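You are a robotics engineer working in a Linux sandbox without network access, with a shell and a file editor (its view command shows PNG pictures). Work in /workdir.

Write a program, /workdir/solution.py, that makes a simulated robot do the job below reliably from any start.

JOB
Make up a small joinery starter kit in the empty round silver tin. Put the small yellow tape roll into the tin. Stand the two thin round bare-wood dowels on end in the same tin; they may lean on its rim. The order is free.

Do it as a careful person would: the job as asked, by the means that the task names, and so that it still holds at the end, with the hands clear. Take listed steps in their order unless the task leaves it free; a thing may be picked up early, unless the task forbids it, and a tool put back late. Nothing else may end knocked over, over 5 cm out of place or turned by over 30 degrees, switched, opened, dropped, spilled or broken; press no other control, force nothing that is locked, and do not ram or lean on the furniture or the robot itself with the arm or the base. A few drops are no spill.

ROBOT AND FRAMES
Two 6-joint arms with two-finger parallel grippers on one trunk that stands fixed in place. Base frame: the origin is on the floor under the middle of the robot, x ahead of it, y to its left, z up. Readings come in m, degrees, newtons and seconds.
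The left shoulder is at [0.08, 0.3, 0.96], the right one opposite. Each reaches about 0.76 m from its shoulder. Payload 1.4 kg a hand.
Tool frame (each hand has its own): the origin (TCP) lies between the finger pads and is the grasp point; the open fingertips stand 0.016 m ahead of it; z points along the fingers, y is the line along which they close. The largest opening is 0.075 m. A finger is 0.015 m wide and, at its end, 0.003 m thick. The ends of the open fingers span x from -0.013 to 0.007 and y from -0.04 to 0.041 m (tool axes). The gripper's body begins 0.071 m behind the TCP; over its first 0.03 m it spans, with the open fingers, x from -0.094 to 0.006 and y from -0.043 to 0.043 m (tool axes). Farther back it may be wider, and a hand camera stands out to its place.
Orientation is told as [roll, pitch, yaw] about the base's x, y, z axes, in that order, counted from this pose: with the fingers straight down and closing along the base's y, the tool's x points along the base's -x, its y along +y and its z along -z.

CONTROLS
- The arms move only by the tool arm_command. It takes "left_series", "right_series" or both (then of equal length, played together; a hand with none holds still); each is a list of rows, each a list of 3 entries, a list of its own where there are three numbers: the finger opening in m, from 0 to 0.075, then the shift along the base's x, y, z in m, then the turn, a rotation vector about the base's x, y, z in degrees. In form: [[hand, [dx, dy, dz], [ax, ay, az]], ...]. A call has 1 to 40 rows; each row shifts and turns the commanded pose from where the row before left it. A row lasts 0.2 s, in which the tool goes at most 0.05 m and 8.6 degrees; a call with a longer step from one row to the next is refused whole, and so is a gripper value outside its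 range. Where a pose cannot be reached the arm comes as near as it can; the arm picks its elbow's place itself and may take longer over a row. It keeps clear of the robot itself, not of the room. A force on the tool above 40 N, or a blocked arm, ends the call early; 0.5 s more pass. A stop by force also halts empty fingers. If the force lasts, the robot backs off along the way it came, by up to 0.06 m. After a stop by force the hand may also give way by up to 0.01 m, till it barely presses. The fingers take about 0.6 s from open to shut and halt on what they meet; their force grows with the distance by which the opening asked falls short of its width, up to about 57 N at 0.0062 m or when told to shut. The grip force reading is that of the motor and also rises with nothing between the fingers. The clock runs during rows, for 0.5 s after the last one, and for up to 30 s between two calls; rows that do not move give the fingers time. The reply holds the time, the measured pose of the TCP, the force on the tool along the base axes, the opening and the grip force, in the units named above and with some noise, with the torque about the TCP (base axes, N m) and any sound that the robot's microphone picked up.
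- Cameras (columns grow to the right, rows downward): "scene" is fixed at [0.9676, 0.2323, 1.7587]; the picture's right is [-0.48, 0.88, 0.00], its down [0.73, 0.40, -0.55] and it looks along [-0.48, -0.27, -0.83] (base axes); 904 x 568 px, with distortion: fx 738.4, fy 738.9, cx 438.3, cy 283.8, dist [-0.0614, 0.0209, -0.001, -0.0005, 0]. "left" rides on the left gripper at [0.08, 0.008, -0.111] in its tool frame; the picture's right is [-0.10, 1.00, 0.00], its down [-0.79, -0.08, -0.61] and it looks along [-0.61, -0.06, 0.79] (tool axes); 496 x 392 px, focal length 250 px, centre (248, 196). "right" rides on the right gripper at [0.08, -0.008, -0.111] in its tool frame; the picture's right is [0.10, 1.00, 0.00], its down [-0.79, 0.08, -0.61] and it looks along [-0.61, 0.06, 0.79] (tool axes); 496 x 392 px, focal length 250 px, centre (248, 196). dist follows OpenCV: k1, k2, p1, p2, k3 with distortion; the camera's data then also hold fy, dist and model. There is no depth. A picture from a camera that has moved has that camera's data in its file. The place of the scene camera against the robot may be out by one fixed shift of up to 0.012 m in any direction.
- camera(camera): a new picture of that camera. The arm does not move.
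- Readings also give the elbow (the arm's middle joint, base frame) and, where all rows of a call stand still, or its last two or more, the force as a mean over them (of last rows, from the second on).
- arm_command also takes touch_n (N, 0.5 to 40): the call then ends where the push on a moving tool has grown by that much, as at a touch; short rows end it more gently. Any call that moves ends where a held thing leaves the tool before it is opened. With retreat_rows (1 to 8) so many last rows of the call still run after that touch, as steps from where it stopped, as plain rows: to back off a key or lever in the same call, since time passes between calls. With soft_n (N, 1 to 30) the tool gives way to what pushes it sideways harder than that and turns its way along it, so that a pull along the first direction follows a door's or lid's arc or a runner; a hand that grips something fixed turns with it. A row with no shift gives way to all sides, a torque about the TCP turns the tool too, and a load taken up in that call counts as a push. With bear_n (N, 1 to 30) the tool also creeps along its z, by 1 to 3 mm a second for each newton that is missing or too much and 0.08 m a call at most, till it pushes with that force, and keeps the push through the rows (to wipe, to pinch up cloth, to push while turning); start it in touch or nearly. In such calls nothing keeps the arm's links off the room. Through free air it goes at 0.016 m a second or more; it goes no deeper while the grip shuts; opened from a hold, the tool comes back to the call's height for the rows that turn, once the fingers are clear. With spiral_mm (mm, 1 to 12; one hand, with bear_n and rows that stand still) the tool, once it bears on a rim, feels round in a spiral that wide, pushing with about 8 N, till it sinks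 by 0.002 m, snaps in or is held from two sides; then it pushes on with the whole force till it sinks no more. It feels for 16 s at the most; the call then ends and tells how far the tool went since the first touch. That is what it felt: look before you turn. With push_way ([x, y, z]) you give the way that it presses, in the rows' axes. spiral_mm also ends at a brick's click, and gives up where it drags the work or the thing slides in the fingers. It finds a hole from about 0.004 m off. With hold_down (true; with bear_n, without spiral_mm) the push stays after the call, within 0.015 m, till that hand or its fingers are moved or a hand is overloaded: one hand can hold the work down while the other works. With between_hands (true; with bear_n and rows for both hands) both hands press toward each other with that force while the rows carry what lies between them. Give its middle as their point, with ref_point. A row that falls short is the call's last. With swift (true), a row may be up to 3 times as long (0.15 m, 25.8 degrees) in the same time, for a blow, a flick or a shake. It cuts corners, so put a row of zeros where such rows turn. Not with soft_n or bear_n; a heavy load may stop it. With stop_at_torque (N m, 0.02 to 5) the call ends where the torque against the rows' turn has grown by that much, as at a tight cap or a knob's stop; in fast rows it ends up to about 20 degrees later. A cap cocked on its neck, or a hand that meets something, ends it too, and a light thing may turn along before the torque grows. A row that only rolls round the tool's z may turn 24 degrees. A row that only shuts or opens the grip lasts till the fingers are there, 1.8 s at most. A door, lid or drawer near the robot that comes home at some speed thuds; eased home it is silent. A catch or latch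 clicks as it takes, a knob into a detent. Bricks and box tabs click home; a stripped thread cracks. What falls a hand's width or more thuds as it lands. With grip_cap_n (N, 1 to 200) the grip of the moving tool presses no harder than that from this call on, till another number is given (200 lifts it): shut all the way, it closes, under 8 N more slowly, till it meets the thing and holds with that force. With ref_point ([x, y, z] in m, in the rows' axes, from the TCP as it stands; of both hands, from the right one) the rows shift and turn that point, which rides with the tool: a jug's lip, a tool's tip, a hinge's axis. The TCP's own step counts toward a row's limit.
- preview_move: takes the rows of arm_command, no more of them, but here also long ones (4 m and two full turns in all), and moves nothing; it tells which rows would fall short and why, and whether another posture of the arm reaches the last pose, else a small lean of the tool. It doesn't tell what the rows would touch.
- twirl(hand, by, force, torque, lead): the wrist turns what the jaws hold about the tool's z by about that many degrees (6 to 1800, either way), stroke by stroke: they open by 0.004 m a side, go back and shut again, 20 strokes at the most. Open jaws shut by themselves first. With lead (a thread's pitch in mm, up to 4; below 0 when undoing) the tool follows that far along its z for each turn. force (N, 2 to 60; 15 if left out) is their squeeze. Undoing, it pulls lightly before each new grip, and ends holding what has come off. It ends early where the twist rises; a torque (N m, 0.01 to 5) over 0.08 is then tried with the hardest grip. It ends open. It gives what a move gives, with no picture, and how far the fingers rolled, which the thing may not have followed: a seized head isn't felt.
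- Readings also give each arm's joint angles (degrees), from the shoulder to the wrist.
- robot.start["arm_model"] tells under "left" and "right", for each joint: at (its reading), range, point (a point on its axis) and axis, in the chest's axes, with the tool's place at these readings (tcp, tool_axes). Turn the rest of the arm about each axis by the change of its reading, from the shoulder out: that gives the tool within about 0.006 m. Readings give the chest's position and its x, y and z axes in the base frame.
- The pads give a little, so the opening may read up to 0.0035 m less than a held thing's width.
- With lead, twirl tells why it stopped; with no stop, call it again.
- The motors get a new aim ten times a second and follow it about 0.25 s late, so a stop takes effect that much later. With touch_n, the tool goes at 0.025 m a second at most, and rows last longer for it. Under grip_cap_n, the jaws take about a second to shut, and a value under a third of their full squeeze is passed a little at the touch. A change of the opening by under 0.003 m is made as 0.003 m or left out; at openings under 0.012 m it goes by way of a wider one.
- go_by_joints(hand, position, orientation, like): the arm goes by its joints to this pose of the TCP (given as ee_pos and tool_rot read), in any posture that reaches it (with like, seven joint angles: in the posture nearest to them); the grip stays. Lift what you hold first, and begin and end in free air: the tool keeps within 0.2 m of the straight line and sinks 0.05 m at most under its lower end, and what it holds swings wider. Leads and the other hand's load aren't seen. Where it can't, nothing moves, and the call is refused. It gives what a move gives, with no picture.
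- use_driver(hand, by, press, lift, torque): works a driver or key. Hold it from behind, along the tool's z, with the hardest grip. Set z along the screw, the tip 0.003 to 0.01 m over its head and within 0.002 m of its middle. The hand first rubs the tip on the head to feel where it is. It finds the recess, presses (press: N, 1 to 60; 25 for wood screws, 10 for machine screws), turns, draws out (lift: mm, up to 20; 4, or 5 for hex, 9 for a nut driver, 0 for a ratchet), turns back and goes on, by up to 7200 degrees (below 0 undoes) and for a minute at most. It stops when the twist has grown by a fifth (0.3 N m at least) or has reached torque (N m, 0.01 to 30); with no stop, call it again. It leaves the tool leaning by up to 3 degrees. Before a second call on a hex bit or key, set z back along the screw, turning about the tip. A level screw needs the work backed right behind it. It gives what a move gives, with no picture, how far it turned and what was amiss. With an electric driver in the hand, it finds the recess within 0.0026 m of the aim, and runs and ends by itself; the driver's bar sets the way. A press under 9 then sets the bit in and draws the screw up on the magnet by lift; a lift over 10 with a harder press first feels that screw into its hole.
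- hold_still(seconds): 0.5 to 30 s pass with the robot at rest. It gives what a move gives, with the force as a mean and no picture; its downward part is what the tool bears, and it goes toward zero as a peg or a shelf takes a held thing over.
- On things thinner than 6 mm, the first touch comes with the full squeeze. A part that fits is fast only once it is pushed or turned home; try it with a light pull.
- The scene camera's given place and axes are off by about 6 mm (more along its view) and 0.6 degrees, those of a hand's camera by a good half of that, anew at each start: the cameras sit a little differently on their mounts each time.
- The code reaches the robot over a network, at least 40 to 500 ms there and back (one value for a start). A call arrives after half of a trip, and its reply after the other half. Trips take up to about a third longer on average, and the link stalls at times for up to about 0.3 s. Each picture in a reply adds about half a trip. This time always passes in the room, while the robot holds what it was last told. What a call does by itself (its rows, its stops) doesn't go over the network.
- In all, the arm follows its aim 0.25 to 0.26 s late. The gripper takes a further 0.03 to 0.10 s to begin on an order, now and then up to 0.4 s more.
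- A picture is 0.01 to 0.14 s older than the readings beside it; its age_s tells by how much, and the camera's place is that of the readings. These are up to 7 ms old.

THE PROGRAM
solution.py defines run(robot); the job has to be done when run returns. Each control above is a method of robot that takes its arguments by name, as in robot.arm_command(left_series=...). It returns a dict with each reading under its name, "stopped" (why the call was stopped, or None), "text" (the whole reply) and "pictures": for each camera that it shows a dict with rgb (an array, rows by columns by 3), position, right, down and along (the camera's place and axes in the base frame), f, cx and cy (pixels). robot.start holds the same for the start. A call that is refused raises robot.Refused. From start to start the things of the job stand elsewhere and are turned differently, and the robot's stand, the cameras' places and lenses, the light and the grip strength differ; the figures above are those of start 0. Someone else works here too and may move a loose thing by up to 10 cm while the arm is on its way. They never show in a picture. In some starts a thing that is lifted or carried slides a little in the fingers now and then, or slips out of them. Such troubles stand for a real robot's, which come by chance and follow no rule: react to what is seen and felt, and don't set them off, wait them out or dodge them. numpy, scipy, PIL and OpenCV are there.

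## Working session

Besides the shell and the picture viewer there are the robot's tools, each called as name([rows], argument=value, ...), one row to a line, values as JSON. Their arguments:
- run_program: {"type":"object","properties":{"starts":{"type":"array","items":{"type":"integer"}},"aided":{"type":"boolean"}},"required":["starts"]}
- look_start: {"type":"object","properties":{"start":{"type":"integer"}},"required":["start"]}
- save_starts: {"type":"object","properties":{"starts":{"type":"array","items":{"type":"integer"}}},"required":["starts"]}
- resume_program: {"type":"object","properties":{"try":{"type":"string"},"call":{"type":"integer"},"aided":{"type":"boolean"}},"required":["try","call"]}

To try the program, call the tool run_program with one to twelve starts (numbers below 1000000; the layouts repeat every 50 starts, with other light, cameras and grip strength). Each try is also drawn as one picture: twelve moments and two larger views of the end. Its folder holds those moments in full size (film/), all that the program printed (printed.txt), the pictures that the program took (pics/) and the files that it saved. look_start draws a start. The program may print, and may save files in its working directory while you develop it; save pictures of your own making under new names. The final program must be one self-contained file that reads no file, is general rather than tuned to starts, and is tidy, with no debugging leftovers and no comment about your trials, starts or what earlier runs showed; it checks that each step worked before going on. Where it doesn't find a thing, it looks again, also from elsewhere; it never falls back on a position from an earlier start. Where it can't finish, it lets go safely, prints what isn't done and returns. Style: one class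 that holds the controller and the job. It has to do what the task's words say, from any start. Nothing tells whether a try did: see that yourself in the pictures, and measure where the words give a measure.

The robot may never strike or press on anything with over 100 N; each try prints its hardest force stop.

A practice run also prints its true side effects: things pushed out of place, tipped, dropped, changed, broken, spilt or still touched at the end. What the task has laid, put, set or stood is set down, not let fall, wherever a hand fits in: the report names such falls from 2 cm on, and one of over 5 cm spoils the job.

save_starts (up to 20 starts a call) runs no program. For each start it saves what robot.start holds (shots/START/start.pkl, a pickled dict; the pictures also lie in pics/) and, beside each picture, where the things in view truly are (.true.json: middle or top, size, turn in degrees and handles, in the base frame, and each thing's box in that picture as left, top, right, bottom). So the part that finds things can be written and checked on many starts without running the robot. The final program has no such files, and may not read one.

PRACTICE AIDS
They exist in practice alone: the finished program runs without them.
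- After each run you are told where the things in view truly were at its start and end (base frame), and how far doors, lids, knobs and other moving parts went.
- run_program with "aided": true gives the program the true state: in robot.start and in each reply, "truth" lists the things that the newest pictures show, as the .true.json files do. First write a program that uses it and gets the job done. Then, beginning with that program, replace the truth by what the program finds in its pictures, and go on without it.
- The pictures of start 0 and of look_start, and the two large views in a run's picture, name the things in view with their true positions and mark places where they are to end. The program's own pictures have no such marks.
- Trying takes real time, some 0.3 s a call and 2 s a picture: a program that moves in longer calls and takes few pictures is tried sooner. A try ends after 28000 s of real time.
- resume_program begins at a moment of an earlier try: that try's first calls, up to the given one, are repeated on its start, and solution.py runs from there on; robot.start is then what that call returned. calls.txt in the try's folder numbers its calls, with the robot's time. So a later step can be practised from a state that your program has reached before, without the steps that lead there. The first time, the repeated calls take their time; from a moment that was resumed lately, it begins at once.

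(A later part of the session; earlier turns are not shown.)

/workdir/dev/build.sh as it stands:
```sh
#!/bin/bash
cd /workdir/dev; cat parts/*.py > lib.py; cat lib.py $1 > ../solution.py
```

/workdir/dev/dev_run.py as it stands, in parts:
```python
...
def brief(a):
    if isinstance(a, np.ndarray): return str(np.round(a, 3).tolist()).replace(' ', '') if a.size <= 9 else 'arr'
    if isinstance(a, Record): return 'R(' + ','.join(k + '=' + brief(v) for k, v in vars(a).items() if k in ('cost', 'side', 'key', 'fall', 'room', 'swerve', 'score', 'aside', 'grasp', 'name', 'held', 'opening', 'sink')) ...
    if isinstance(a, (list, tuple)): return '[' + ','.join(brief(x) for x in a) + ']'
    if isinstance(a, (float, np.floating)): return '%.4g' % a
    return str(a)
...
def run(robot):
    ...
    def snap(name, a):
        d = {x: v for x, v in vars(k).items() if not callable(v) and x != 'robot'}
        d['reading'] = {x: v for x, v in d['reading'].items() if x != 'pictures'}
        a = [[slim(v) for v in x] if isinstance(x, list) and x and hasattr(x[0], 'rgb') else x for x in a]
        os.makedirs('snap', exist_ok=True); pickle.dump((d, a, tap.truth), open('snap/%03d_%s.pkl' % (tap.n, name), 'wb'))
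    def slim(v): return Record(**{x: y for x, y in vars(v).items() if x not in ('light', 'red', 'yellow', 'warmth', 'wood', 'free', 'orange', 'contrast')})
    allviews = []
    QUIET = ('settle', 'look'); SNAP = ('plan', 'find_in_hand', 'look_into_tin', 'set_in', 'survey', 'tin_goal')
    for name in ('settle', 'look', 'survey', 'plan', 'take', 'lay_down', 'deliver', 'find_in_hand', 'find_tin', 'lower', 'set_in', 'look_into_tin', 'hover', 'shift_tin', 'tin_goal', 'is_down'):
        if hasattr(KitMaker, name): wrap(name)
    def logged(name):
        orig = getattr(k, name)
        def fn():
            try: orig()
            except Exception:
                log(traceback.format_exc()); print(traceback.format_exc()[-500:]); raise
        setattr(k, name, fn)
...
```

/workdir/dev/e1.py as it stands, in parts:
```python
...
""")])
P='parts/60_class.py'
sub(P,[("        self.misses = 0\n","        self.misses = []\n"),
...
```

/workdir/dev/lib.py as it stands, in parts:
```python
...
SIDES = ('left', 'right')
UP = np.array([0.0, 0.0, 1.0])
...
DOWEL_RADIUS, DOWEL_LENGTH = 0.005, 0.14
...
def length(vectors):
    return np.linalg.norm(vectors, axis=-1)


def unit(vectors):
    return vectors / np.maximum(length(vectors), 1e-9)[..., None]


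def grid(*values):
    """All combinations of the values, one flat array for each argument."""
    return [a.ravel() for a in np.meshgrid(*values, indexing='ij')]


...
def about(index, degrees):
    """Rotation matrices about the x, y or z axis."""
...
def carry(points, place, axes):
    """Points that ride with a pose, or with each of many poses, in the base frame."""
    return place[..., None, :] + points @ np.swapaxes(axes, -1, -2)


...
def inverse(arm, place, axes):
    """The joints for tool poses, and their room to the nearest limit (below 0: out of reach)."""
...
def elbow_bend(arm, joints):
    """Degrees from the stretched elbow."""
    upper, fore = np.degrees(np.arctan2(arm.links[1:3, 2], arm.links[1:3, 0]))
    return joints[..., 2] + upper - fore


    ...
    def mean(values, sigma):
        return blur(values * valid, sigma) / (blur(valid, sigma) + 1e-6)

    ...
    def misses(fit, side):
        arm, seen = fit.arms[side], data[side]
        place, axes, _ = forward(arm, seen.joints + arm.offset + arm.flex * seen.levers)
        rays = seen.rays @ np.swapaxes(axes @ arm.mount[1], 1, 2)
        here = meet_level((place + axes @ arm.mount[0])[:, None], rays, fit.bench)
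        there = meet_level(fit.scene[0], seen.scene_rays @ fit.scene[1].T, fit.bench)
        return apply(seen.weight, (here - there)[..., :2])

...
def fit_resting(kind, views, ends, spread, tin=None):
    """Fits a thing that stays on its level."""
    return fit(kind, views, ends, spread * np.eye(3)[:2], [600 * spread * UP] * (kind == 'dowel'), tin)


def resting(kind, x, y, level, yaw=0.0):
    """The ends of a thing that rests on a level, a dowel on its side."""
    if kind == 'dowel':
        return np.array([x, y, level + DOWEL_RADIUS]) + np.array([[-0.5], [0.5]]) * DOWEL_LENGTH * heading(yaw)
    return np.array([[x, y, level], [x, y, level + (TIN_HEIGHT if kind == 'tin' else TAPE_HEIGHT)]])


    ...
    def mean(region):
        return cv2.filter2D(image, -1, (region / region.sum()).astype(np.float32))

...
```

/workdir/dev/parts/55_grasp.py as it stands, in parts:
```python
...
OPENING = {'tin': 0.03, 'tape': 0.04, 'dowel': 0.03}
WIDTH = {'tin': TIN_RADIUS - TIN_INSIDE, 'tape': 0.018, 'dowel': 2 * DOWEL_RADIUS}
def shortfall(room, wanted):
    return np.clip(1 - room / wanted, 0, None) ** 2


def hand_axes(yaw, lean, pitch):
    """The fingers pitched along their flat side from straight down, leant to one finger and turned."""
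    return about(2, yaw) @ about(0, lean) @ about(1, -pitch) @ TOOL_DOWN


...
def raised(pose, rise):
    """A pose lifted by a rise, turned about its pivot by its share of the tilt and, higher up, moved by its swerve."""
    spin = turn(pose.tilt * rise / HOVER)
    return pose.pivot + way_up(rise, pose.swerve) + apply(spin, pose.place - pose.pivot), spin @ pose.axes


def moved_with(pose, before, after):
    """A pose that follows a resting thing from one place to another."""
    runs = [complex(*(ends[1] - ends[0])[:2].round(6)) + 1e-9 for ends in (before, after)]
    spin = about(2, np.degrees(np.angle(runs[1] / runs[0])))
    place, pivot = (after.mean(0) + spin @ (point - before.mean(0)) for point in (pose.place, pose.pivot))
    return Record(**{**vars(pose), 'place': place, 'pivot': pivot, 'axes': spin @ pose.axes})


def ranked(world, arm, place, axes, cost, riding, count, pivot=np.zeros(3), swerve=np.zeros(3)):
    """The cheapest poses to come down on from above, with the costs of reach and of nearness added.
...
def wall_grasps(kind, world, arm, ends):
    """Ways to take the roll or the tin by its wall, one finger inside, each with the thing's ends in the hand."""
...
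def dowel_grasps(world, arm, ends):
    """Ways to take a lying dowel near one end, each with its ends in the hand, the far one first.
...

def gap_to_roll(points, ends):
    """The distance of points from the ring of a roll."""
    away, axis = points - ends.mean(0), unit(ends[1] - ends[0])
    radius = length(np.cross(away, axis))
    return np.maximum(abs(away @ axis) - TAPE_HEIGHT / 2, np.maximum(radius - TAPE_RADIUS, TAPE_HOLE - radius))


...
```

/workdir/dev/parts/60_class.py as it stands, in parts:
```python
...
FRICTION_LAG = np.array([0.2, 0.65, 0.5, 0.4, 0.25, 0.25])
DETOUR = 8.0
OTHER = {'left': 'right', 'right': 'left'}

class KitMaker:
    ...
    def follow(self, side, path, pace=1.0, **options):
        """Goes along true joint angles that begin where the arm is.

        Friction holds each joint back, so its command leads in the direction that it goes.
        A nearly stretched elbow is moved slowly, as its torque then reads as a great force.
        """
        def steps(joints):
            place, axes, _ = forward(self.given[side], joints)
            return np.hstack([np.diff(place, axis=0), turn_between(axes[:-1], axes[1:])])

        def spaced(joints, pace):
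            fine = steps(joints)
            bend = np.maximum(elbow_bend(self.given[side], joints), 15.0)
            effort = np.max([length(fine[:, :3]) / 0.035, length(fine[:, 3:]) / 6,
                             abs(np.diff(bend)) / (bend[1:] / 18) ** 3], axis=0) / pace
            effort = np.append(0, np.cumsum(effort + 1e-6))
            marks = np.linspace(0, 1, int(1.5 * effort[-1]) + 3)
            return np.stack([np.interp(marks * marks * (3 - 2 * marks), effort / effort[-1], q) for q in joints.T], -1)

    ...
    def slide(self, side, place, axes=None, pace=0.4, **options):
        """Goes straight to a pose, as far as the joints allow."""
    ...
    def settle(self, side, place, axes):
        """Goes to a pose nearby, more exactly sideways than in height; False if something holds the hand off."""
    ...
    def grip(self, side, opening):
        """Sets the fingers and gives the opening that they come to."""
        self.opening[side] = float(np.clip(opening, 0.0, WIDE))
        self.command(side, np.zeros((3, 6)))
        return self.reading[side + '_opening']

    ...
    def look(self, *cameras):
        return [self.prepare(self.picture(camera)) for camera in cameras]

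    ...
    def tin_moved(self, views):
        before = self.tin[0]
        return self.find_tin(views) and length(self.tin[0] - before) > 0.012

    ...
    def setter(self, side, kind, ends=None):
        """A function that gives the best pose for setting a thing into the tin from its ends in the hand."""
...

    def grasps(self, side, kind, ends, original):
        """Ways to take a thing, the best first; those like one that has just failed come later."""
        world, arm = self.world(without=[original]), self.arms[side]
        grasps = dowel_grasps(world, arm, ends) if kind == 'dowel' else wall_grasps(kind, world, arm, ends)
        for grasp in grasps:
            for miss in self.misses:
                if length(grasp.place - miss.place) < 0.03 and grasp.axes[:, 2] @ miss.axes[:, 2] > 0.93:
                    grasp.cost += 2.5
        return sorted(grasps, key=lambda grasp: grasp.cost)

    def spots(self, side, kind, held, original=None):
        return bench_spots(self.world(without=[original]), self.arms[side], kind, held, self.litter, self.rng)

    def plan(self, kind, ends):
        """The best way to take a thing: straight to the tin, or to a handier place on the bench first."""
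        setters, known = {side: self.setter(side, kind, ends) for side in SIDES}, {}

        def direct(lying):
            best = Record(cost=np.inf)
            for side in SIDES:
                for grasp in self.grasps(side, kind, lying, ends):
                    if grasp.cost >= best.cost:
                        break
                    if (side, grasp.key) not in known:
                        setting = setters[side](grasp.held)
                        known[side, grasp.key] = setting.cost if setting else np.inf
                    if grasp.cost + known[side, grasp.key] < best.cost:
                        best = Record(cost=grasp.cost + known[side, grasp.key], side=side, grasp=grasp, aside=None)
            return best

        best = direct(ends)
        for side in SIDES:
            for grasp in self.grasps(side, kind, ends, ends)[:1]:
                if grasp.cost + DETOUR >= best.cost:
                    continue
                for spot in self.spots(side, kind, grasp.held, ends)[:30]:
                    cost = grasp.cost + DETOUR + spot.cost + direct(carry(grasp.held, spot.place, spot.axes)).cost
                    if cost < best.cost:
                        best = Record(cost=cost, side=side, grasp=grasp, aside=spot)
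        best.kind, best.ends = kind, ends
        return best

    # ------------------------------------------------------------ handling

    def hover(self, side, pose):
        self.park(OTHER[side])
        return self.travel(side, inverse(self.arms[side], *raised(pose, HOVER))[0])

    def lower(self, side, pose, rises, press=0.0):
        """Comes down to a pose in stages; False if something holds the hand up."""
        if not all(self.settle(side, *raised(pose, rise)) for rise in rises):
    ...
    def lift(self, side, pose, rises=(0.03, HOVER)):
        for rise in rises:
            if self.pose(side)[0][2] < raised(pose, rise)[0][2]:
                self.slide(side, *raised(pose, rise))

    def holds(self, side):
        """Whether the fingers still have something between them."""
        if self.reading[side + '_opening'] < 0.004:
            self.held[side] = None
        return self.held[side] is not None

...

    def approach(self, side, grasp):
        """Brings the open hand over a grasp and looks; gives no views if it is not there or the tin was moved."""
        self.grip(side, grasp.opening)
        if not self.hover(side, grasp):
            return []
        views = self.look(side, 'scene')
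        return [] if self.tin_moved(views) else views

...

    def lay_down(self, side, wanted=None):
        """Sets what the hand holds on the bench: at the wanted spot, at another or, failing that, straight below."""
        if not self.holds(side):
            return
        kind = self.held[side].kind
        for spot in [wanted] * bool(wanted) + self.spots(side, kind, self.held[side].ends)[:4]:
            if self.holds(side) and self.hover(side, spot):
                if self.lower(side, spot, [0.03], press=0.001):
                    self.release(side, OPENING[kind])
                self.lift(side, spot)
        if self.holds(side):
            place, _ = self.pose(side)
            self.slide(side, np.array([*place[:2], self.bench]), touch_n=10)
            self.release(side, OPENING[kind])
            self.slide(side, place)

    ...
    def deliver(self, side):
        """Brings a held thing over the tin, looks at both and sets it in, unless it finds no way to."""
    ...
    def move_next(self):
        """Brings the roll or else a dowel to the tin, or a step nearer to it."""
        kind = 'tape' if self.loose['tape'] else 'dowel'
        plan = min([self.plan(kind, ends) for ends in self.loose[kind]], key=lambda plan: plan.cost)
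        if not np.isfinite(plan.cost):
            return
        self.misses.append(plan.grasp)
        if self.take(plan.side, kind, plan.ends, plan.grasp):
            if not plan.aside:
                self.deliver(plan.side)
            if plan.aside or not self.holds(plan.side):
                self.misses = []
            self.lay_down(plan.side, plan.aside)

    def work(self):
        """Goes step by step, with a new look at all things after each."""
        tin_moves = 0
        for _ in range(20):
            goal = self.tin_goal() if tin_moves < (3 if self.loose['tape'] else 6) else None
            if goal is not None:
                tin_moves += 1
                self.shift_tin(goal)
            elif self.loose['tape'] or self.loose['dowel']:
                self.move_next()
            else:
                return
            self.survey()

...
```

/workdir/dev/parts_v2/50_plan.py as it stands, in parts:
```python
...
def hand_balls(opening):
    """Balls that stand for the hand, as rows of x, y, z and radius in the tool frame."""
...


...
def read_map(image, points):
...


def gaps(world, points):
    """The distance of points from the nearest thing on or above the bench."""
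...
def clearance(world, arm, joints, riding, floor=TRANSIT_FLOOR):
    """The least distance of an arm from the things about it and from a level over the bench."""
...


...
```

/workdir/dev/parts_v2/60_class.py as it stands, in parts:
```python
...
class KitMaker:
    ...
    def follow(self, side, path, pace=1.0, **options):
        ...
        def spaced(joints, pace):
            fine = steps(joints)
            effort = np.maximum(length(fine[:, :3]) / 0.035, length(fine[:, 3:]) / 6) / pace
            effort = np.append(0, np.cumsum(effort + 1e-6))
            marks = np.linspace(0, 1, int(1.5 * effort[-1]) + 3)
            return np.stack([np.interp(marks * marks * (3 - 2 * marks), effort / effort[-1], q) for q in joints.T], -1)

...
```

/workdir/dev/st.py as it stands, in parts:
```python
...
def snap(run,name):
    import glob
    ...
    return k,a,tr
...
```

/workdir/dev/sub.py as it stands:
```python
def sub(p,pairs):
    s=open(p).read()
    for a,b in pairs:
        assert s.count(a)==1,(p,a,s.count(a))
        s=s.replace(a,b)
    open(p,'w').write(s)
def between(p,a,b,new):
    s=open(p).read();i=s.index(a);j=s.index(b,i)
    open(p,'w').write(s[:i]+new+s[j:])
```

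```bash
cd /workdir/dev; rm -rf parts_x; cp -r parts parts_x; cp parts_v2/55_grasp.py parts/55_grasp.py; cp parts_v2/60_class.py parts/60_class.py; cp parts_v2/50_plan.py parts/50_plan.py; grep -n "HOVER, EASY" parts/*; python3 - <<'E'
from sub import *
sub('parts/60_class.py',[
("""        Friction holds each joint back, so its command leads in the direction that it goes.
""","""        Friction holds each joint back, so its command leads in the direction that it goes.
        A nearly stretched elbow is moved slowly, as its torque then reads as a great force.
"""),
("""            effort = np.maximum(length(fine[:, :3]) / 0.035, length(fine[:, 3:]) / 6) / pace
""","""            bend = np.maximum(elbow_bend(self.given[side], joints), 15.0)
            effort = np.max([length(fine[:, :3]) / 0.035, length(fine[:, 3:]) / 6,
                             abs(np.diff(bend)) / (bend[1:] / 18) ** 3], axis=0) / pace
"""),
("DETOUR = 8.0\n","DETOUR, RAKING = 8.0, 2.0\n"),
])
between('parts/60_class.py','    def grasps(self','    def spots(self','''    def untried_first(self, poses):
        """Poses by their cost, to which each like one that has just failed adds."""
        for pose in poses:
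            for miss in self.misses:
                if length(pose.place - miss.place) < 0.03 and pose.axes[:, 2] @ miss.axes[:, 2] > 0.93:
                    pose.cost += 2.5
        return sorted(poses, key=lambda pose: pose.cost)

    def grasps(self, side, kind, ends, original):
        world, arm = self.world(without=[original]), self.arms[side]
        grasps = dowel_grasps(world, arm, ends) if kind == 'dowel' else wall_grasps(kind, world, arm, ends)
        return self.untried_first(grasps)

    def rakes(self, side, ends, stroke):
        return self.untried_first(dowel_rakes(self.world(without=[ends]), self.arms[side], ends, stroke, self.litter))

''')
between('parts/60_class.py','    def plan(self','    # ------------------------------------------------------------ handling','''    def plan(self, kind, ends):
        """The best way to bring a thing to the tin: straight, or raked nearer or laid at a handier place first."""
        setters, known = {side: self.setter(side, kind, ends) for side in SIDES}, {}

        def direct(lying):
            best = Record(cost=np.inf)
            for side in SIDES:
                for grasp in self.grasps(side, kind, lying, ends):
                    if grasp.cost >= best.cost:
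                        break
                    if (side, grasp.key) not in known:
                        setting = setters[side](grasp.held)
                        known[side, grasp.key] = setting.cost if setting else np.inf
                    if grasp.cost + known[side, grasp.key] < best.cost:
                        best = Record(cost=grasp.cost + known[side, grasp.key], way='straight', side=side, pose=grasp)
            return best

        best = direct(ends)
        for side, stroke in zip(*grid(SIDES, [0.05, 0.08, 0.11])):
            for rake in self.rakes(side, ends, stroke)[:1] if kind == 'dowel' and best.cost > 2 * RAKING else []:
                cost = RAKING + rake.cost / 3 + direct(rake.goal).cost
                if cost < best.cost:
                    best = Record(cost=cost, way='rake', side=side, pose=rake)
        for side in SIDES:
            for grasp in self.grasps(side, kind, ends, ends)[:1]:
                if grasp.cost + DETOUR >= best.cost:
                    continue
                for spot in self.spots(side, kind, grasp.held, ends)[:30]:
                    cost = grasp.cost + DETOUR + spot.cost + direct(carry(grasp.held, spot.place, spot.axes)).cost
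                    if cost < best.cost:
                        best = Record(cost=cost, way='aside', side=side, pose=grasp, spot=spot)
        best.ends = ends
        return best

''')
between('parts/60_class.py','    def approach(self','    def lay_down(self','''    def approach(self, side, kind, pose):
        """Brings the open hand over a pose and looks; gives no views if it is not there or the tin was moved."""
        self.grip(side, OPENING[kind])
        if not self.hover(side, pose):
            return []
        views = self.look(side, 'scene')
        return [] if self.tin_moved(views) else views

    def confirm(self, kind, ends, views):
        """The ends of a thing by the first view that shows it about where it was, or None."""
        for view in views:
            now = fit_resting(kind, [view], ends, 0.003, self.tin[0])
            if now.found and length(now.ends - ends).max() < 0.012:
                return now.ends
        return None

    def take(self, side, kind, ends, grasp):
        """Grips a thing, checking its place twice on the way down, and lifts it."""
        high = self.confirm(kind, ends, self.approach(side, kind, grasp))
        if high is None:
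            return False
        grasp = moved_with(grasp, ends, high)
        low = self.confirm(kind, high, self.look(side, 'scene')) if self.settle(side, *raised(grasp, 0.03)) else None
        if low is not None:
            grasp = moved_with(grasp, high, low)
            if self.lower(side, grasp, [0.03], press=0.003 if kind == 'dowel' else 0.0):
                if abs(self.grip(side, 0.0) - WIDTH[kind]) < 0.4 * WIDTH[kind]:
                    self.held[side] = Record(kind=kind, ends=grasp.held)
                    self.loose[kind] = [other for other in self.loose[kind] if other is not ends]
                else:
                    self.grip(side, OPENING[kind])
        self.lift(side, grasp)
        return self.holds(side)

    def rake(self, side, ends, pose):
        """Sets the fingertips on the bench behind a dowel and rolls it nearer."""
        if self.confirm('dowel', ends, self.approach(side, 'dowel', pose)) is None:
            return
        if self.lower(side, pose, [0.03], press=0.002):
            pose = Record(**{**vars(pose), 'place': pose.place + pose.stroke, 'pivot': pose.pivot + pose.stroke})
            self.slide(side, pose.place - 0.002 * UP, pose.axes, pace=0.15)
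        self.lift(side, pose)

''')
between('parts/60_class.py','        self.misses.append(plan.grasp)','    def work(self','''        self.misses.append(plan.pose)
        if plan.way == 'rake':
            self.rake(plan.side, plan.ends, plan.pose)
        elif self.take(plan.side, kind, plan.ends, plan.pose):
            if plan.way == 'straight':
                self.deliver(plan.side)
            if plan.way == 'aside' or not self.holds(plan.side):
                self.misses = []
            self.lay_down(plan.side, plan.spot if plan.way == 'aside' else None)

''')
sub('parts/55_grasp.py',[('def gap_to_roll(points','''def dowel_rakes(world, arm, ends, stroke, litter):
    """Poses with the fingertips on the bench behind a dowel and a free way to roll it toward the arm by a stroke.

    A hand that is rolled about its fingers can lie flatter and so reaches farther.
    """
    middle, outward = ends.mean(0), unit(np.cross(ends[1] - ends[0], UP))
    outward = outward * np.sign(outward @ (middle - arm.base))
    way = np.linspace(0, -stroke * outward, 6)[:, None]
    swept = np.linspace(*ends, 8) + way
    free = np.minimum(np.minimum(gaps(world, swept), read_map(litter, swept)), swept[..., 0] - world.edge - 0.02)
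    if free.min() < min(free[0].min(), 0.02):
        return []
    pitch, roll, beyond = grid(np.arange(20.0, 65, 2), np.arange(-90.0, 91, 30), np.arange(0.01, 0.026, 0.003))
    axes = hand_axes(np.degrees(np.arctan2(outward[1], outward[0])), 0.0, pitch) @ about(2, roll)
    hand = hand_balls(OPENING['dowel'])
    tips = hand[hand[:, 2] > 0.015, :3] @ np.swapaxes(axes, 1, 2)
    tip = tips[np.arange(len(tips)), tips[..., 2].argmin(-1)]
    place = middle + (beyond - tip @ outward)[:, None] * outward - (DOWEL_RADIUS + tip[:, 2:]) * UP
    joints, room = inverse(arm, place + way, axes)
    clear = (room.min(0) > 2) & (clearance(world, arm, joints, hand, floor=-1.0).min(0) > 0.008)
    cost = ((pitch - 20) / 20) ** 2 + abs(roll) / 60 + 12 * shortfall(beyond, 0.025)
    rakes = ranked(world, arm, place, axes, np.where(clear, cost, np.inf), hand, 100)
    for rake in rakes:
        rake.stroke, rake.goal = -stroke * outward, ends - (stroke - 0.01) * outward
    return rakes


def gap_to_roll(points''')])
E
./build.sh; cat > t41.py <<'E'
from st import *
k,a,tr=snap('017_start25','327_plan');k.misses=[]
e0=k.loose['dowel'][0];arm=k.arms['left']
for ang in (90,75,60,45,20):
  for r in (.55,.58,.6,.62,.64,.656,.68,.70,.72):
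    ends=resting('dowel',arm.base[0]+r,.26,k.bench,float(ang)-3);k.loose['dowel']=[ends]
    t=time.time();p=k.plan('dowel',ends)
    if not np.isfinite(p.cost): print(ang,r,'none');continue
    g=p.pose
    print(ang,r,p.way,'%.1f %.1f'%(p.cost,g.cost),'tilt %.0f lean %.0f'%(np.degrees(np.arccos(-g.axes[2,2])),np.degrees(np.arcsin(g.axes[2,1]))),'bend %.0f'%elbow_bend(arm,inverse(arm,g.place,g.axes)[0]),getattr(g,'key',None) and np.array(g.key),getattr(g,'stroke',''),'t %.1f'%(time.time()-t))
E
OMP_NUM_THREADS=1 python3 t41.py
```

```text
parts/55_grasp.py:3:HOVER, EASY_REACH = 0.095, 0.61
90 0.55 straight 4.2 2.6 tilt 16 lean -14 bend 25 [0.    8.    0.115]  t 1.3
90 0.58 rake 5.3 1.3 tilt 38 lean 0 bend 33 None [-0.08   0.004 -0.   ] t 1.5
90 0.6 rake 5.2 1.7 tilt 42 lean 0 bend 32 None [-0.11   0.006 -0.   ] t 1.9
90 0.62 rake 6.2 2.4 tilt 46 lean 0 bend 31 None [-0.11   0.006 -0.   ] t 1.9
90 0.64 rake 6.9 3.5 tilt 44 lean -44 bend 31 None [-0.11   0.006 -0.   ] t 1.8
90 0.656 rake 8.5 4.0 tilt 48 lean -48 bend 31 None [-0.11   0.006 -0.   ] t 1.8
90 0.68 rake 9.6 5.0 tilt 54 lean -54 bend 29 None [-0.11   0.006 -0.   ] t 1.7
90 0.7 rake 13.6 6.3 tilt 58 lean -58 bend 26 None [-0.11   0.006 -0.   ] t 1.6
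90 0.72 rake 18.6 8.3 tilt 64 lean -64 bend 24 None [-0.11   0.006 -0.   ] t 1.6
75 0.55 straight 3.7 2.3 tilt 14 lean 14 bend 38 [0.    0.    0.115]  t 0.9
75 0.58 rake 4.9 1.3 tilt 38 lean 0 bend 31 None [-0.076  0.025 -0.   ] t 1.5
75 0.6 rake 5.5 1.8 tilt 42 lean 0 bend 29 None [-0.076  0.025 -0.   ] t 1.5
75 0.62 rake 5.4 2.5 tilt 46 lean 0 bend 28 None [-0.105  0.034 -0.   ] t 1.9
75 0.64 rake 6.3 3.2 tilt 42 lean 42 bend 31 None [-0.105  0.034 -0.   ] t 1.7
75 0.656 rake 6.9 3.7 tilt 46 lean 46 bend 31 None [-0.105  0.034 -0.   ] t 1.8
75 0.68 rake 8.8 4.6 tilt 52 lean 52 bend 30 None [-0.105  0.034 -0.   ] t 1.8
75 0.7 rake 10.0 5.7 tilt 56 lean 56 bend 28 None [-0.105  0.034 -0.   ] t 1.7
75 0.72 rake 12.5 7.4 tilt 62 lean 62 bend 26 None [-0.105  0.034 -0.   ] t 1.6
60 0.55 straight 3.4 2.0 tilt 16 lean 0 bend 27 [  0.    -16.      0.115]  t 0.9
60 0.58 straight 3.8 2.4 tilt 17 lean 7 bend 27 [  0.    -16.      0.115]  t 0.8
60 0.6 straight 5.0 3.6 tilt 16 lean 14 bend 25 [ 0.    -8.     0.115]  t 1.5
60 0.62 straight 5.9 4.5 tilt 21 lean 14 bend 21 [  0.    -16.      0.126]  t 1.8
60 0.64 rake 7.0 3.5 tilt 48 lean 40 bend 32 None [-0.092  0.06  -0.   ] t 1.8
60 0.656 rake 7.7 4.1 tilt 52 lean 43 bend 31 None [-0.092  0.06  -0.   ] t 1.8
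60 0.68 rake 9.0 5.4 tilt 58 lean 47 bend 29 None [-0.092  0.06  -0.   ] t 1.6
60 0.7 rake 11.3 6.5 tilt 56 lean 56 bend 23 None [-0.092  0.06  -0.   ] t 1.6
60 0.72 rake 12.5 8.3 tilt 64 lean 64 bend 23 None [-0.092  0.06  -0.   ] t 1.6
45 0.55 straight 4.8 3.4 tilt 16 lean 0 bend 40 [  0.    -16.      0.115]  t 1.4
45 0.58 straight 5.3 3.8 tilt 16 lean 0 bend 21 [  0.    -16.      0.126]  t 1.5
45 0.6 straight 5.6 4.2 tilt 17 lean 7 bend 24 [  0.    -16.      0.115]  t 1.6
45 0.62 straight 7.2 5.8 tilt 21 lean 14 bend 36 [  0.    -16.      0.126]  t 1.8
45 0.64 straight 7.4 6.0 tilt 21 lean 14 bend 19 [  0.    -16.      0.126]  t 1.8
45 0.656 straight 9.5 8.1 tilt 26 lean 21 bend 31 [  0.    -16.      0.126]  t 1.7
45 0.68 rake 13.2 7.0 tilt 62 lean 50 bend 25 None [-0.074  0.082 -0.   ] t 3.2
45 0.7 straight 15.6 6.4 tilt 50 lean -14 bend 28 [180.     48.      0.126]  t 3.2
45 0.72 straight 17.8 8.8 tilt 51 lean -21 bend 26 [180.     48.      0.126]  t 2.3
20 0.55 straight 9.7 5.7 tilt 31 lean -21 bend 26 [ 0.    24.     0.115]  t 3.0
20 0.58 straight 12.4 3.0 tilt 48 lean 0 bend 82 [180.     48.      0.126]  t 3.1
20 0.6 straight 12.4 3.0 tilt 48 lean 0 bend 76 [180.     48.      0.126]  t 3.0
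20 0.62 straight 12.4 3.0 tilt 48 lean 0 bend 69 [180.     48.      0.126]  t 2.8
20 0.64 straight 12.4 3.0 tilt 48 lean 0 bend 61 [180.     48.      0.126]  t 2.5
20 0.656 straight 12.4 3.0 tilt 48 lean 0 bend 55 [180.     48.      0.126]  t 2.7
20 0.68 straight 12.9 3.5 tilt 48 lean 0 bend 42 [180.     48.      0.126]  t 2.4
20 0.7 straight 13.0 3.5 tilt 48 lean 0 bend 29 [180.     48.      0.126]  t 2.2
20 0.72 straight 14.3 5.0 tilt 48 lean -7 bend 20 [180.     48.      0.126]  t 2.3
```

```bash
cd /workdir/dev; sed -i "s/'aside', 'grasp', 'name', 'held', 'opening', 'sink'/'way', 'pose', 'spot', 'name', 'stroke'/; s/'tin_goal', 'is_down'):/'tin_goal', 'is_down', 'rake'):/; s/'room', 'swerve', 'score'/'room', 'score'/" dev_run.py; ./build.sh dev_run.py; cat >> ../solution.py <<'E'
RESUME = '/workdir/runs/017_start25/snap/327_plan.pkl'
def TEST(k):
    k.misses = []
    k.work()
E
```

```text
(no output)
```

resume_program(try="017_start25", call=327, aided=true)

```text
start 25: the program ran to its end; ended at 1334 s after 135 calls; force stops 0; side effects: none; picture: runs/023_start25/film.png
truly, at the start (base frame, m): insulating tape middle [0.604, -0.259, 0.889], turned -135.0 degrees; scrap tin middle [0.67, -0.075, 0.918], turned 173.0 degrees; beech dowel middle [0.735, 0.261, 0.885], turned 86.0 degrees; beech dowel middle [0.571, 0.107, 0.885], turned -77.0 degrees; pencil middle [0.595, -0.45, 0.884], turned -90.0 degrees; blast gate middle [0.569, 0.53, 0.64], slid to 0.0 (shut 0.0, open 0.07)
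truly, at the end (base frame, m): insulating tape middle [0.672, -0.074, 0.893], turned -163.0 degrees; scrap tin middle [0.669, -0.076, 0.918], turned 180.0 degrees; beech dowel middle [0.662, -0.11, 0.949], turned 139.0 degrees; beech dowel middle [0.687, -0.053, 0.944], turned -128.0 degrees
truly, parts that move: blast gate slides from 0 (shut) to 70 (open) mm: 0 at the start, 0 to 0 on the way, 0 at the end; meter switch slides from 0 (shut) to 12 (open) mm: 0 at the start, 0 to 0 on the way, 0 at the end; sanding disc turns from 0 (shut) to 360 (open) degrees: 0 at the start, 0 to 0 on the way, 0 at the end; sander fence slides from 0 (shut) to 60 (open) mm: 0 at the start, 0 to 0 on the way, 0 at the end
cpu 34 in True standing 2
```

```bash
cd /workdir/dev; grep -v "^  #.* t[0-9]* [lr] " ../runs/023_start25/trace.txt | grep -v "pic\|^> hover\|^< hover\|find_tin\|resting tin" | cut -c1-190 | head -70; echo; sed -n '/^> rake/,/^< rake/p' ../runs/023_start25/trace.txt | cut -c1-150
```

```text
> tin_goal #0 
< tin_goal #0 None cpu 0.0
> plan #0 dowel [[0.719,0.19,0.887],[0.73,0.33,0.887]]
< plan #0 R(cost=8.119,way=rake,side=left,pose=R(cost=3.96,stroke=[-0.11,0.008,-0.0])) cpu 2.1
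> rake #0 left [[0.719,0.19,0.887],[0.73,0.33,0.887]] R(cost=3.96,stroke=[-0.11,0.008,-0.0])
    fit_resting dowel [('[0.727,0.258,0.887]', 0.99)]
> lower #4 left R(cost=3.96,stroke=[-0.11,0.008,-0.0]) [0.03]
  settled [1.5, -0.1, 5.4] [-0.3 -0.6 -0. ]
< lower #6 True cpu 0.0
< rake #9 None cpu 0.2
> survey #9 
    search tape []
    search dowel [('[0.702,0.262,0.887]', 0.93)]
> look_into_tin #26 
    search_inside  [('[0.665,-0.075,0.896]', 0.33)]
    search_standing  [('[0.677,-0.055,0.945]', 0.83)]
< look_into_tin #36 [R(score=0.8311)] cpu 3.9
< survey #36 tin [0.662,-0.076,0.882] tape [] in [3.4, 0.6, 4.0] lying ['[0.702,0.262,0.887]'] standing [([-15.0, -11.5, 8.6], 39)] cpu 8
> tin_goal #36 
< tin_goal #36 None cpu 0.0
> plan #36 dowel [[0.697,0.192,0.887],[0.707,0.332,0.887]]
< plan #36 R(cost=6.571,way=rake,side=left,pose=R(cost=3.143,stroke=[-0.11,0.008,-0.0])) cpu 2.2
> rake #36 left [[0.697,0.192,0.887],[0.707,0.332,0.887]] R(cost=3.143,stroke=[-0.11,0.008,-0.0])
    fit_resting dowel [('[0.702,0.262,0.887]', 0.0)]
    fit_resting dowel [('[0.703,0.26,0.887]', 0.98)]
> lower #40 left R(cost=3.143,stroke=[-0.11,0.008,-0.0]) [0.03]
  settled [-0.5, -0.8, 4.1] [ 0.2 -0.4 -0.1]
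< lower #42 True cpu 0.0
< rake #46 None cpu 0.2
> survey #46 
    search tape [('[0.67,-0.078,0.892]', 0.25)]
    search dowel [('[0.611,0.268,0.887]', 0.98)]
> look_into_tin #63 
    search_inside  [('[0.666,-0.074,0.896]', 0.38)]
    search_standing  [('[0.683,-0.051,0.944]', 0.85)]
< look_into_tin #72 [R(score=0.848)] cpu 4.1
< survey #72 tin [0.662,-0.076,0.882] tape [] in [3.4, 2.2, 4.0] lying ['[0.611,0.268,0.887]'] standing [([-3.0, -6.9, 4.1], 34)] cpu 8
> tin_goal #72 
< tin_goal #72 None cpu 0.0
> plan #72 dowel [[0.605,0.198,0.887],[0.616,0.337,0.887]]
< plan #72 R(cost=3.222,way=straight,side=left,pose=R(cost=2.147,key=[0,8,0.115])) cpu 1.0
> take #72 left dowel [[0.605,0.198,0.887],[0.616,0.337,0.887]] R(cost=2.147,key=[0,8,0.115])
    fit_resting dowel [('[0.612,0.266,0.887]', 0.99)]
  settled [-0.5, -1.3, 2.6] [ 0.1 -0.5 -0.3]
    fit_resting dowel [('[0.612,0.267,0.887]', 0.99)]
> lower #79 left R(cost=2.147,key=[0,8,0.115]) [0.03]
  settled [-0.6, 0.1, -0.4] [-0.1  0.3 -0. ]
< lower #81 True cpu 0.0
< take #84 True cpu 0.3
> deliver #84 left
> find_in_hand #91 left
    fit dowel [('[0.656,-0.094,1.05]', 0.92)]
    fit dowel [('[0.659,-0.095,1.068]', 0.78)]
    search_gripped  [('[0.656,-0.093,1.05]', 0.92)]
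< find_in_hand #91 True cpu 0.6
> set_in #91 left R(cost=1.153)
> lower #91 left R(cost=1.153) [0.095,0.075,0.06,0.045,0.03,0.012]
  settled [-0.9, 0.1, 1.0] [ 0.1 -0.6 -0. ]
  settled [0.4, -1.1, -6.4] [ 0.5  0.6 -0. ]
  settled [-0.9, -0.1, -2.6] [ 0.3  0.6 -0.1]
  settled [0.7, 0.6, -2.1] [0.1 0.5 0.3]
  settled [0.4, 2.2, 0.5] [-0.   0.1  0.3]
  settled [0.1, 0.0, 2.3] [ 0.2 -0.2  0.1]
< lower #97 True cpu 0.0
> is_down #97 left
> find_in_hand #99 left
    fit dowel [('[0.643,-0.103,0.953]', 0.65)]
    fit dowel [('[0.643,-0.103,0.954]', 0.66)]
    search_gripped  [('[0.643,-0.103,0.953]', 0.65)]
< find_in_hand #99 True cpu 0.4

> rake #0 left [[0.719,0.19,0.887],[0.73,0.33,0.887]] R(cost=3.96,stroke=[-0.11,0.008,-0.0])
  #1 t922 l 3 [0.1744, 0.5471, 1.0486] F [0.2, 3.2, 1.8] op 0.0297 0.1  
> hover #1 left R(cost=3.96,stroke=[-0.11,0.008,-0.0])
  #2 t930 l 39 [0.7491, 0.2579, 1.0266] F [-6.6, 1.9, -1.0] op 0.0297 0.1  
< hover #2 True cpu 0.0
  #3 pic left tape[0.672,-0.073,0.893] t0 tin[0.672,-0.074,0.918] t0 dowel[0.735,0.261,0.885] t0 dowel[0.69,-0.052,0.944] t109
  #4 pic scene tape[0.672,-0.073,0.893] t0 tin[0.672,-0.074,0.918] t0 dowel[0.735,0.261,0.885] t0 dowel[0.69,-0.052,0.944] t109
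> find_tin #4 
    fit_resting tin [('[0.662,-0.077,0.92]', 0.86)]
< find_tin #4 True cpu 0.1
    fit_resting dowel [('[0.727,0.258,0.887]', 0.99)]
> lower #4 left R(cost=3.96,stroke=[-0.11,0.008,-0.0]) [0.03]
  #5 t934 l 9 [0.753, 0.2585, 0.9636] F [8.6, -1.0, 1.3] op 0.0297 0.0  
  settled [1.5, -0.1, 5.4] [-0.3 -0.6 -0. ]
  #6 t936 l 10 [0.7514, 0.258, 0.9287] F [-7.1, 1.5, 1.1] op 0.0297 0.2  
< lower #6 True cpu 0.0
  #7 t944 l 36 [0.643, 0.2659, 0.9234] F [5.7, -0.1, -0.6] op 0.0297 0.1  
  #8 t946 l 5 [0.6408, 0.2661, 0.9517] F [4.7, -0.8, 0.0] op 0.0297 0.2  
  #9 t948 l 9 [0.6379, 0.2671, 1.0197] F [9.1, -1.4, -0.1] op 0.0297 0.1  
< rake #9 None cpu 0.2
> rake #36 left [[0.697,0.192,0.887],[0.707,0.332,0.887]] R(cost=3.143,stroke=[-0.11,0.008,-0.0])
  #37 t1042 l 3 [0.1758, 0.5478, 1.047] F [0.9, 0.1, 0.4] op 0.0297 0.1  
> hover #37 left R(cost=3.143,stroke=[-0.11,0.008,-0.0])
  #38 t1049 l 32 [0.7221, 0.2609, 1.0196] F [-8.8, 0.2, -1.7] op 0.0297 0.0  
< hover #38 True cpu 0.0
  #39 pic left tape[0.672,-0.073,0.893] t0 tin[0.672,-0.074,0.918] t0 dowel[0.712,0.264,0.885] t101 dowel[0.69,-0.052,0.944] t109
  #40 pic scene tape[0.672,-0.073,0.893] t0 tin[0.672,-0.074,0.918] t0 dowel[0.712,0.264,0.885] t101 dowel[0.69,-0.052,0.944] t109
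> find_tin #40 
    fit_resting tin [('[0.662,-0.077,0.92]', 0.85)]
< find_tin #40 True cpu 0.1
    fit_resting dowel [('[0.702,0.262,0.887]', 0.0)]
    fit_resting dowel [('[0.703,0.26,0.887]', 0.98)]
> lower #40 left R(cost=3.143,stroke=[-0.11,0.008,-0.0]) [0.03]
  #41 t1052 l 9 [0.7229, 0.2601, 0.9524] F [-4.4, 0.5, 0.0] op 0.0297 0.1  
  settled [-0.5, -0.8, 4.1] [ 0.2 -0.4 -0.1]
  #42 t1056 l 14 [0.7239, 0.2615, 0.9175] F [-9.9, 0.4, -1.2] op 0.0297 0.0  
< lower #42 True cpu 0.0
  #43 t1064 l 40 [0.6422, 0.2662, 0.9214] F [6.0, -1.5, 1.2] op 0.0297 0.4  
  #44 t1068 l 12 [0.6197, 0.2682, 0.9186] F [6.1, -0.5, 1.0] op 0.0297 0.4  
  #45 t1069 l 5 [0.6111, 0.2698, 0.9421] F [7.2, -0.7, -0.1] op 0.0297 0.1  
  #46 t1072 l 9 [0.6127, 0.2703, 1.015] F [2.8, 0.3, -1.3] op 0.0297 0.0  
< rake #46 None cpu 0.2
```

View /workdir/runs/023_start25/film.png

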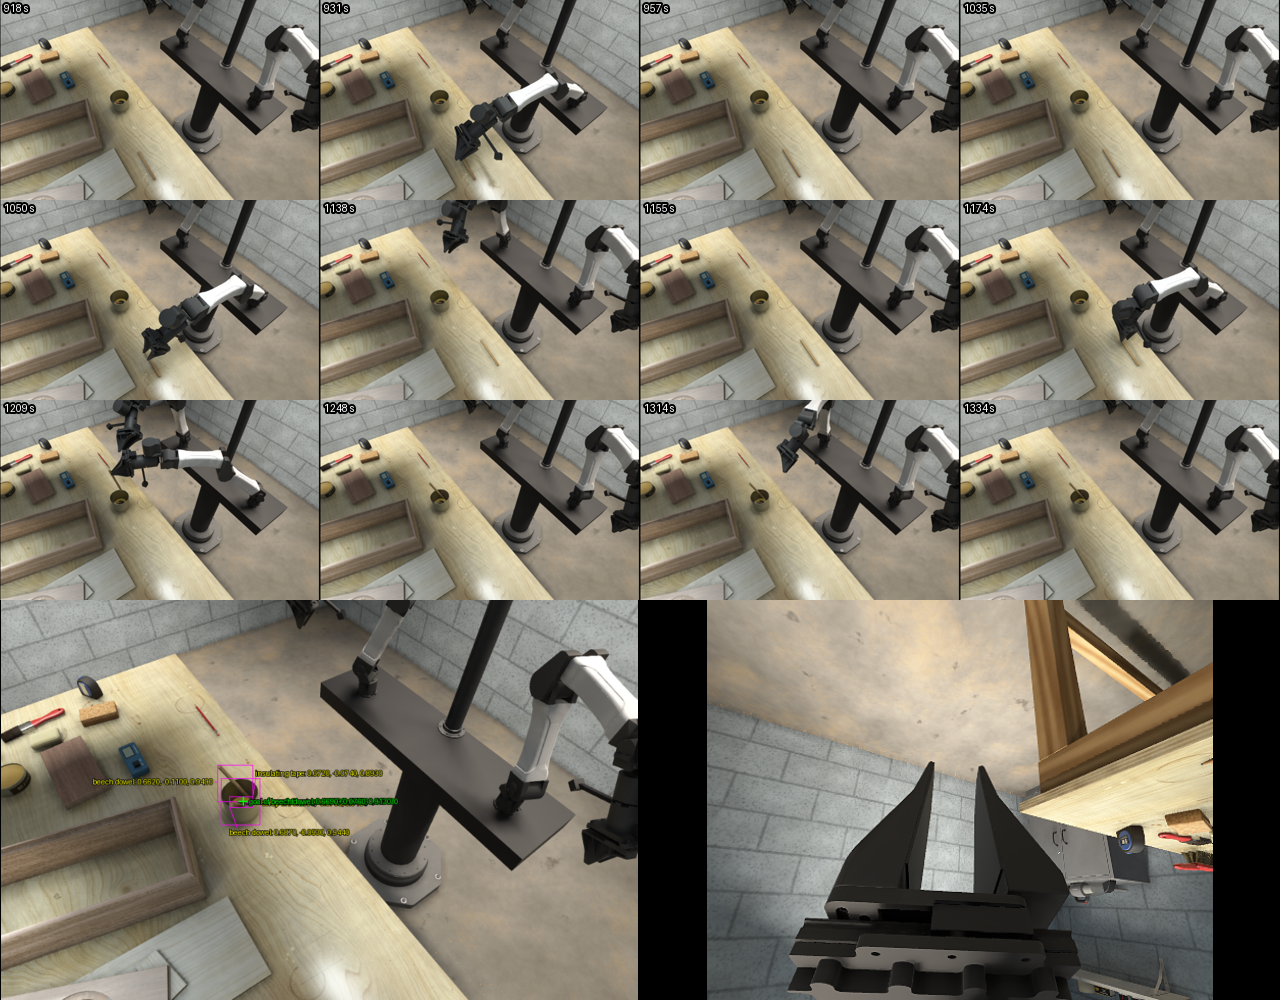

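```bash
cd /workdir/dev; python3 - <<'E'
from sub import *
sub('parts/60_class.py',[("if self.lower(side, pose, [0.03], press=0.002):\n            pose =","if self.lower(side, pose, [0.03], press=0.004):\n            pose ="),
("self.slide(side, pose.place - 0.002 * UP, pose.axes, pace=0.15)","self.slide(side, pose.place - 0.004 * UP, pose.axes, pace=0.15)")])
E
./build.sh dev_run.py
```

```text
(no output)
```

run_program(starts=[75,125,104,103,60,50], aided=true)

```text
start 75: the program ran to its end; ended at 1403 s after 504 calls; force stops 0; side effects: none; picture: runs/024_start75/film.png
truly, at the start (base frame, m): insulating tape middle [0.604, -0.259, 0.889], turned -135.0 degrees; scrap tin middle [0.67, -0.075, 0.918], turned 173.0 degrees; beech dowel middle [0.735, 0.261, 0.885], turned 86.0 degrees; beech dowel middle [0.571, 0.107, 0.885], turned -77.0 degrees; pencil middle [0.595, -0.45, 0.884], turned -90.0 degrees; blast gate middle [0.569, 0.53, 0.64], slid to 0.0 (shut 0.0, open 0.07)
truly, at the end (base frame, m): insulating tape middle [0.671, -0.079, 0.893], turned -78.0 degrees; scrap tin middle [0.675, -0.074, 0.918], turned 178.0 degrees; beech dowel middle [0.7, -0.052, 0.946], turned 163.0 degrees; beech dowel middle [0.663, -0.103, 0.947], turned 58.0 degrees
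truly, parts that move: blast gate slides from 0 (shut) to 70 (open) mm: 0 at the start, 0 to 0 on the way, 0 at the end; meter switch slides from 0 (shut) to 12 (open) mm: 0 at the start, 0 to 0 on the way, 0 at the end; sanding disc turns from 0 (shut) to 360 (open) degrees: 0 at the start, 0 to 0 on the way, 0 at the end; fence lock turns from 0 (shut) to 90 (open) degrees: 0 at the start, 0 to 0 on the way, 0 at the end; sander fence slides from 0 (shut) to 60 (open) mm: 0 at the start, 0 to 0 on the way, 0 at the end
cpu 118 in True standing 2

start 125: the program ran to its end; ended at 1430 s after 507 calls; force stops 0; side effects: none; picture: runs/024_start125/film.png
truly, at the start (base frame, m): insulating tape middle [0.604, -0.259, 0.889], turned -135.0 degrees; scrap tin middle [0.67, -0.075, 0.918], turned 173.0 degrees; beech dowel middle [0.735, 0.261, 0.885], turned 86.0 degrees; beech dowel middle [0.571, 0.107, 0.885], turned -77.0 degrees; pencil middle [0.595, -0.45, 0.884], turned -90.0 degrees; blast gate middle [0.569, 0.53, 0.64], slid to 0.0 (shut 0.0, open 0.07)
truly, at the end (base frame, m): insulating tape middle [0.668, -0.071, 0.893], turned -61.0 degrees; scrap tin middle [0.667, -0.075, 0.918], turned 172.0 degrees; beech dowel middle [0.663, -0.111, 0.949], turned 144.0 degrees; beech dowel middle [0.688, -0.055, 0.945], turned -141.0 degrees
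truly, parts that move: blast gate slides from 0 (shut) to 70 (open) mm: 0 at the start, 0 to 0 on the way, 0 at the end; meter switch slides from 0 (shut) to 12 (open) mm: 0 at the start, 0 to 0 on the way, 0 at the end; sanding disc turns from 0 (shut) to 360 (open) degrees: 0 at the start, 0 to 0 on the way, 0 at the end; fence lock turns from 0 (shut) to 90 (open) degrees: 0 at the start, 0 to 0 on the way, 0 at the end; sander fence slides from 0 (shut) to 60 (open) mm: 0 at the start, 0 to 0 on the way, 0 at the end; sander switch turns from -22 (shut) to 22 (open) degrees: -22 at the start, -22 to -22 on the way, -22 at the end
cpu 122 in True standing 2

start 104: the program ran to its end; ended at 725 s after 260 calls; force stops 0; side effects: none; picture: runs/024_start104/film.png
truly, at the start (base frame, m): insulating tape middle [0.441, -0.258, 0.889], turned 63.0 degrees; scrap tin middle [0.439, 0.025, 0.918], turned 131.0 degrees; beech dowel middle [0.585, 0.272, 0.885], turned -62.0 degrees; beech dowel middle [0.595, 0.056, 0.885], turned 72.0 degrees; pencil middle [0.445, -0.45, 0.884], turned -90.0 degrees; blast gate middle [0.419, 0.53, 0.64], slid to 0.0 (shut 0.0, open 0.07)
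truly, at the end (base frame, m): insulating tape middle [0.442, 0.023, 0.893], turned 174.0 degrees; scrap tin middle [0.437, 0.024, 0.918], turned 132.0 degrees; beech dowel middle [0.415, 0.01, 0.942], turned 24.0 degrees; beech dowel middle [0.416, 0.018, 0.952], turned 116.0 degrees; pencil middle [0.445, -0.45, 0.884], turned -90.0 degrees
truly, parts that move: blast gate slides from 0 (shut) to 70 (open) mm: 0 at the start, 0 to 0 on the way, 0 at the end; sander fence slides from 0 (shut) to 60 (open) mm: 0 at the start, 0 to 0 on the way, 0 at the end; sanding disc turns from 0 (shut) to 360 (open) degrees: 0 at the start, 0 to 0 on the way, 0 at the end; sander switch turns from -22 (shut) to 22 (open) degrees: -22 at the start, -22 to -22 on the way, -22 at the end; meter switch slides from 0 (shut) to 12 (open) mm: 0 at the start, 0 to 0 on the way, 0 at the end; fence lock turns from 0 (shut) to 90 (open) degrees: 0 at the start, 0 to 0 on the way, 0 at the end
cpu 59 in True standing 2

start 103: the program ran to its end; ended at 1244 s after 438 calls; force stops 0; side effects: none; picture: runs/024_start103/film.png
truly, at the start (base frame, m): insulating tape middle [0.563, -0.224, 0.889], turned 142.0 degrees; scrap tin middle [0.699, -0.124, 0.918], turned 147.0 degrees; beech dowel middle [0.614, 0.187, 0.885], turned 142.0 degrees; beech dowel middle [0.682, 0.005, 0.885], turned 14.0 degrees; pencil middle [0.595, -0.45, 0.884], turned -90.0 degrees; blast gate middle [0.569, 0.53, 0.64], slid to 0.0 (shut 0.0, open 0.07)
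truly, at the end (base frame, m): insulating tape middle [0.697, -0.124, 0.893], turned -125.0 degrees; scrap tin middle [0.694, -0.118, 0.918], turned 150.0 degrees; beech dowel middle [0.704, -0.088, 0.944], turned 16.0 degrees; beech dowel middle [0.669, -0.128, 0.943], turned 8.0 degrees
truly, parts that move: blast gate slides from 0 (shut) to 70 (open) mm: 0 at the start, 0 to 0 on the way, 0 at the end; meter switch slides from 0 (shut) to 12 (open) mm: 0 at the start, 0 to 0 on the way, 0 at the end
cpu 96 in True standing 2

start 60: the program ran to its end; ended at 908 s after 337 calls; force stops 0; side effects: none; picture: runs/024_start60/film.png
truly, at the start (base frame, m): insulating tape middle [0.597, -0.294, 0.889], turned 179.0 degrees; scrap tin middle [0.514, -0.177, 0.918], turned 84.0 degrees; beech dowel middle [0.492, 0.202, 0.885], turned 49.0 degrees; beech dowel middle [0.594, 0.116, 0.885], turned -116.0 degrees; pencil middle [0.445, -0.5, 0.884], turned -90.0 degrees; blast gate middle [0.419, 0.48, 0.64], slid to 0.0 (shut 0.0, open 0.07); meter switch middle [0.695, -0.409, 0.91], slid to 0.0 (shut 0.0, open 0.012); moisture meter middle [0.695, -0.456, 0.893], turned -90.0 degrees
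truly, at the end (base frame, m): insulating tape middle [0.514, -0.175, 0.893], turned -94.0 degrees; scrap tin middle [0.513, -0.178, 0.918], turned 84.0 degrees; beech dowel middle [0.537, -0.191, 0.944], turned -31.0 degrees; beech dowel middle [0.494, -0.196, 0.954], turned 11.0 degrees; pencil middle [0.445, -0.5, 0.884], turned -90.0 degrees
truly, parts that move: blast gate slides from 0 (shut) to 70 (open) mm: 0 at the start, 0 to 0 on the way, 0 at the end; meter switch slides from 0 (shut) to 12 (open) mm: 0 at the start, 0 to 0 on the way, 0 at the end; fence lock turns from 0 (shut) to 90 (open) degrees: 0 at the start, 0 to 0 on the way, 0 at the end; sander fence slides from 0 (shut) to 60 (open) mm: 0 at the start, 0 to 0 on the way, 0 at the end; sanding disc turns from 0 (shut) to 360 (open) degrees: 0 at the start, 0 to 0 on the way, 0 at the end
cpu 81 in True standing 2

start 50: the program ran to its end; ended at 1538 s after 585 calls; force stops 0; side effects: none; picture: runs/024_start50/film.png
truly, at the start (base frame, m): insulating tape middle [0.711, -0.218, 0.889], turned -136.0 degrees; scrap tin middle [0.71, -0.065, 0.918], turned 69.0 degrees; beech dowel middle [0.582, 0.242, 0.885], turned 21.0 degrees; beech dowel middle [0.593, 0.095, 0.885], turned 166.0 degrees; pencil middle [0.595, -0.45, 0.884], turned -90.0 degrees; blast gate middle [0.569, 0.53, 0.64], slid to 0.0 (shut 0.0, open 0.07)
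truly, at the end (base frame, m): insulating tape middle [0.723, -0.048, 0.893], turned -124.0 degrees; scrap tin middle [0.715, -0.051, 0.918], turned 70.0 degrees; beech dowel middle [0.719, -0.082, 0.944], turned 152.0 degrees; beech dowel middle [0.7, -0.022, 0.946], turned 61.0 degrees
truly, parts that move: blast gate slides from 0 (shut) to 70 (open) mm: 0 at the start, 0 to 0 on the way, 0 at the end; meter switch slides from 0 (shut) to 12 (open) mm: 0 at the start, 0 to 0 on the way, 0 at the end
cpu 120 in True standing 2
```

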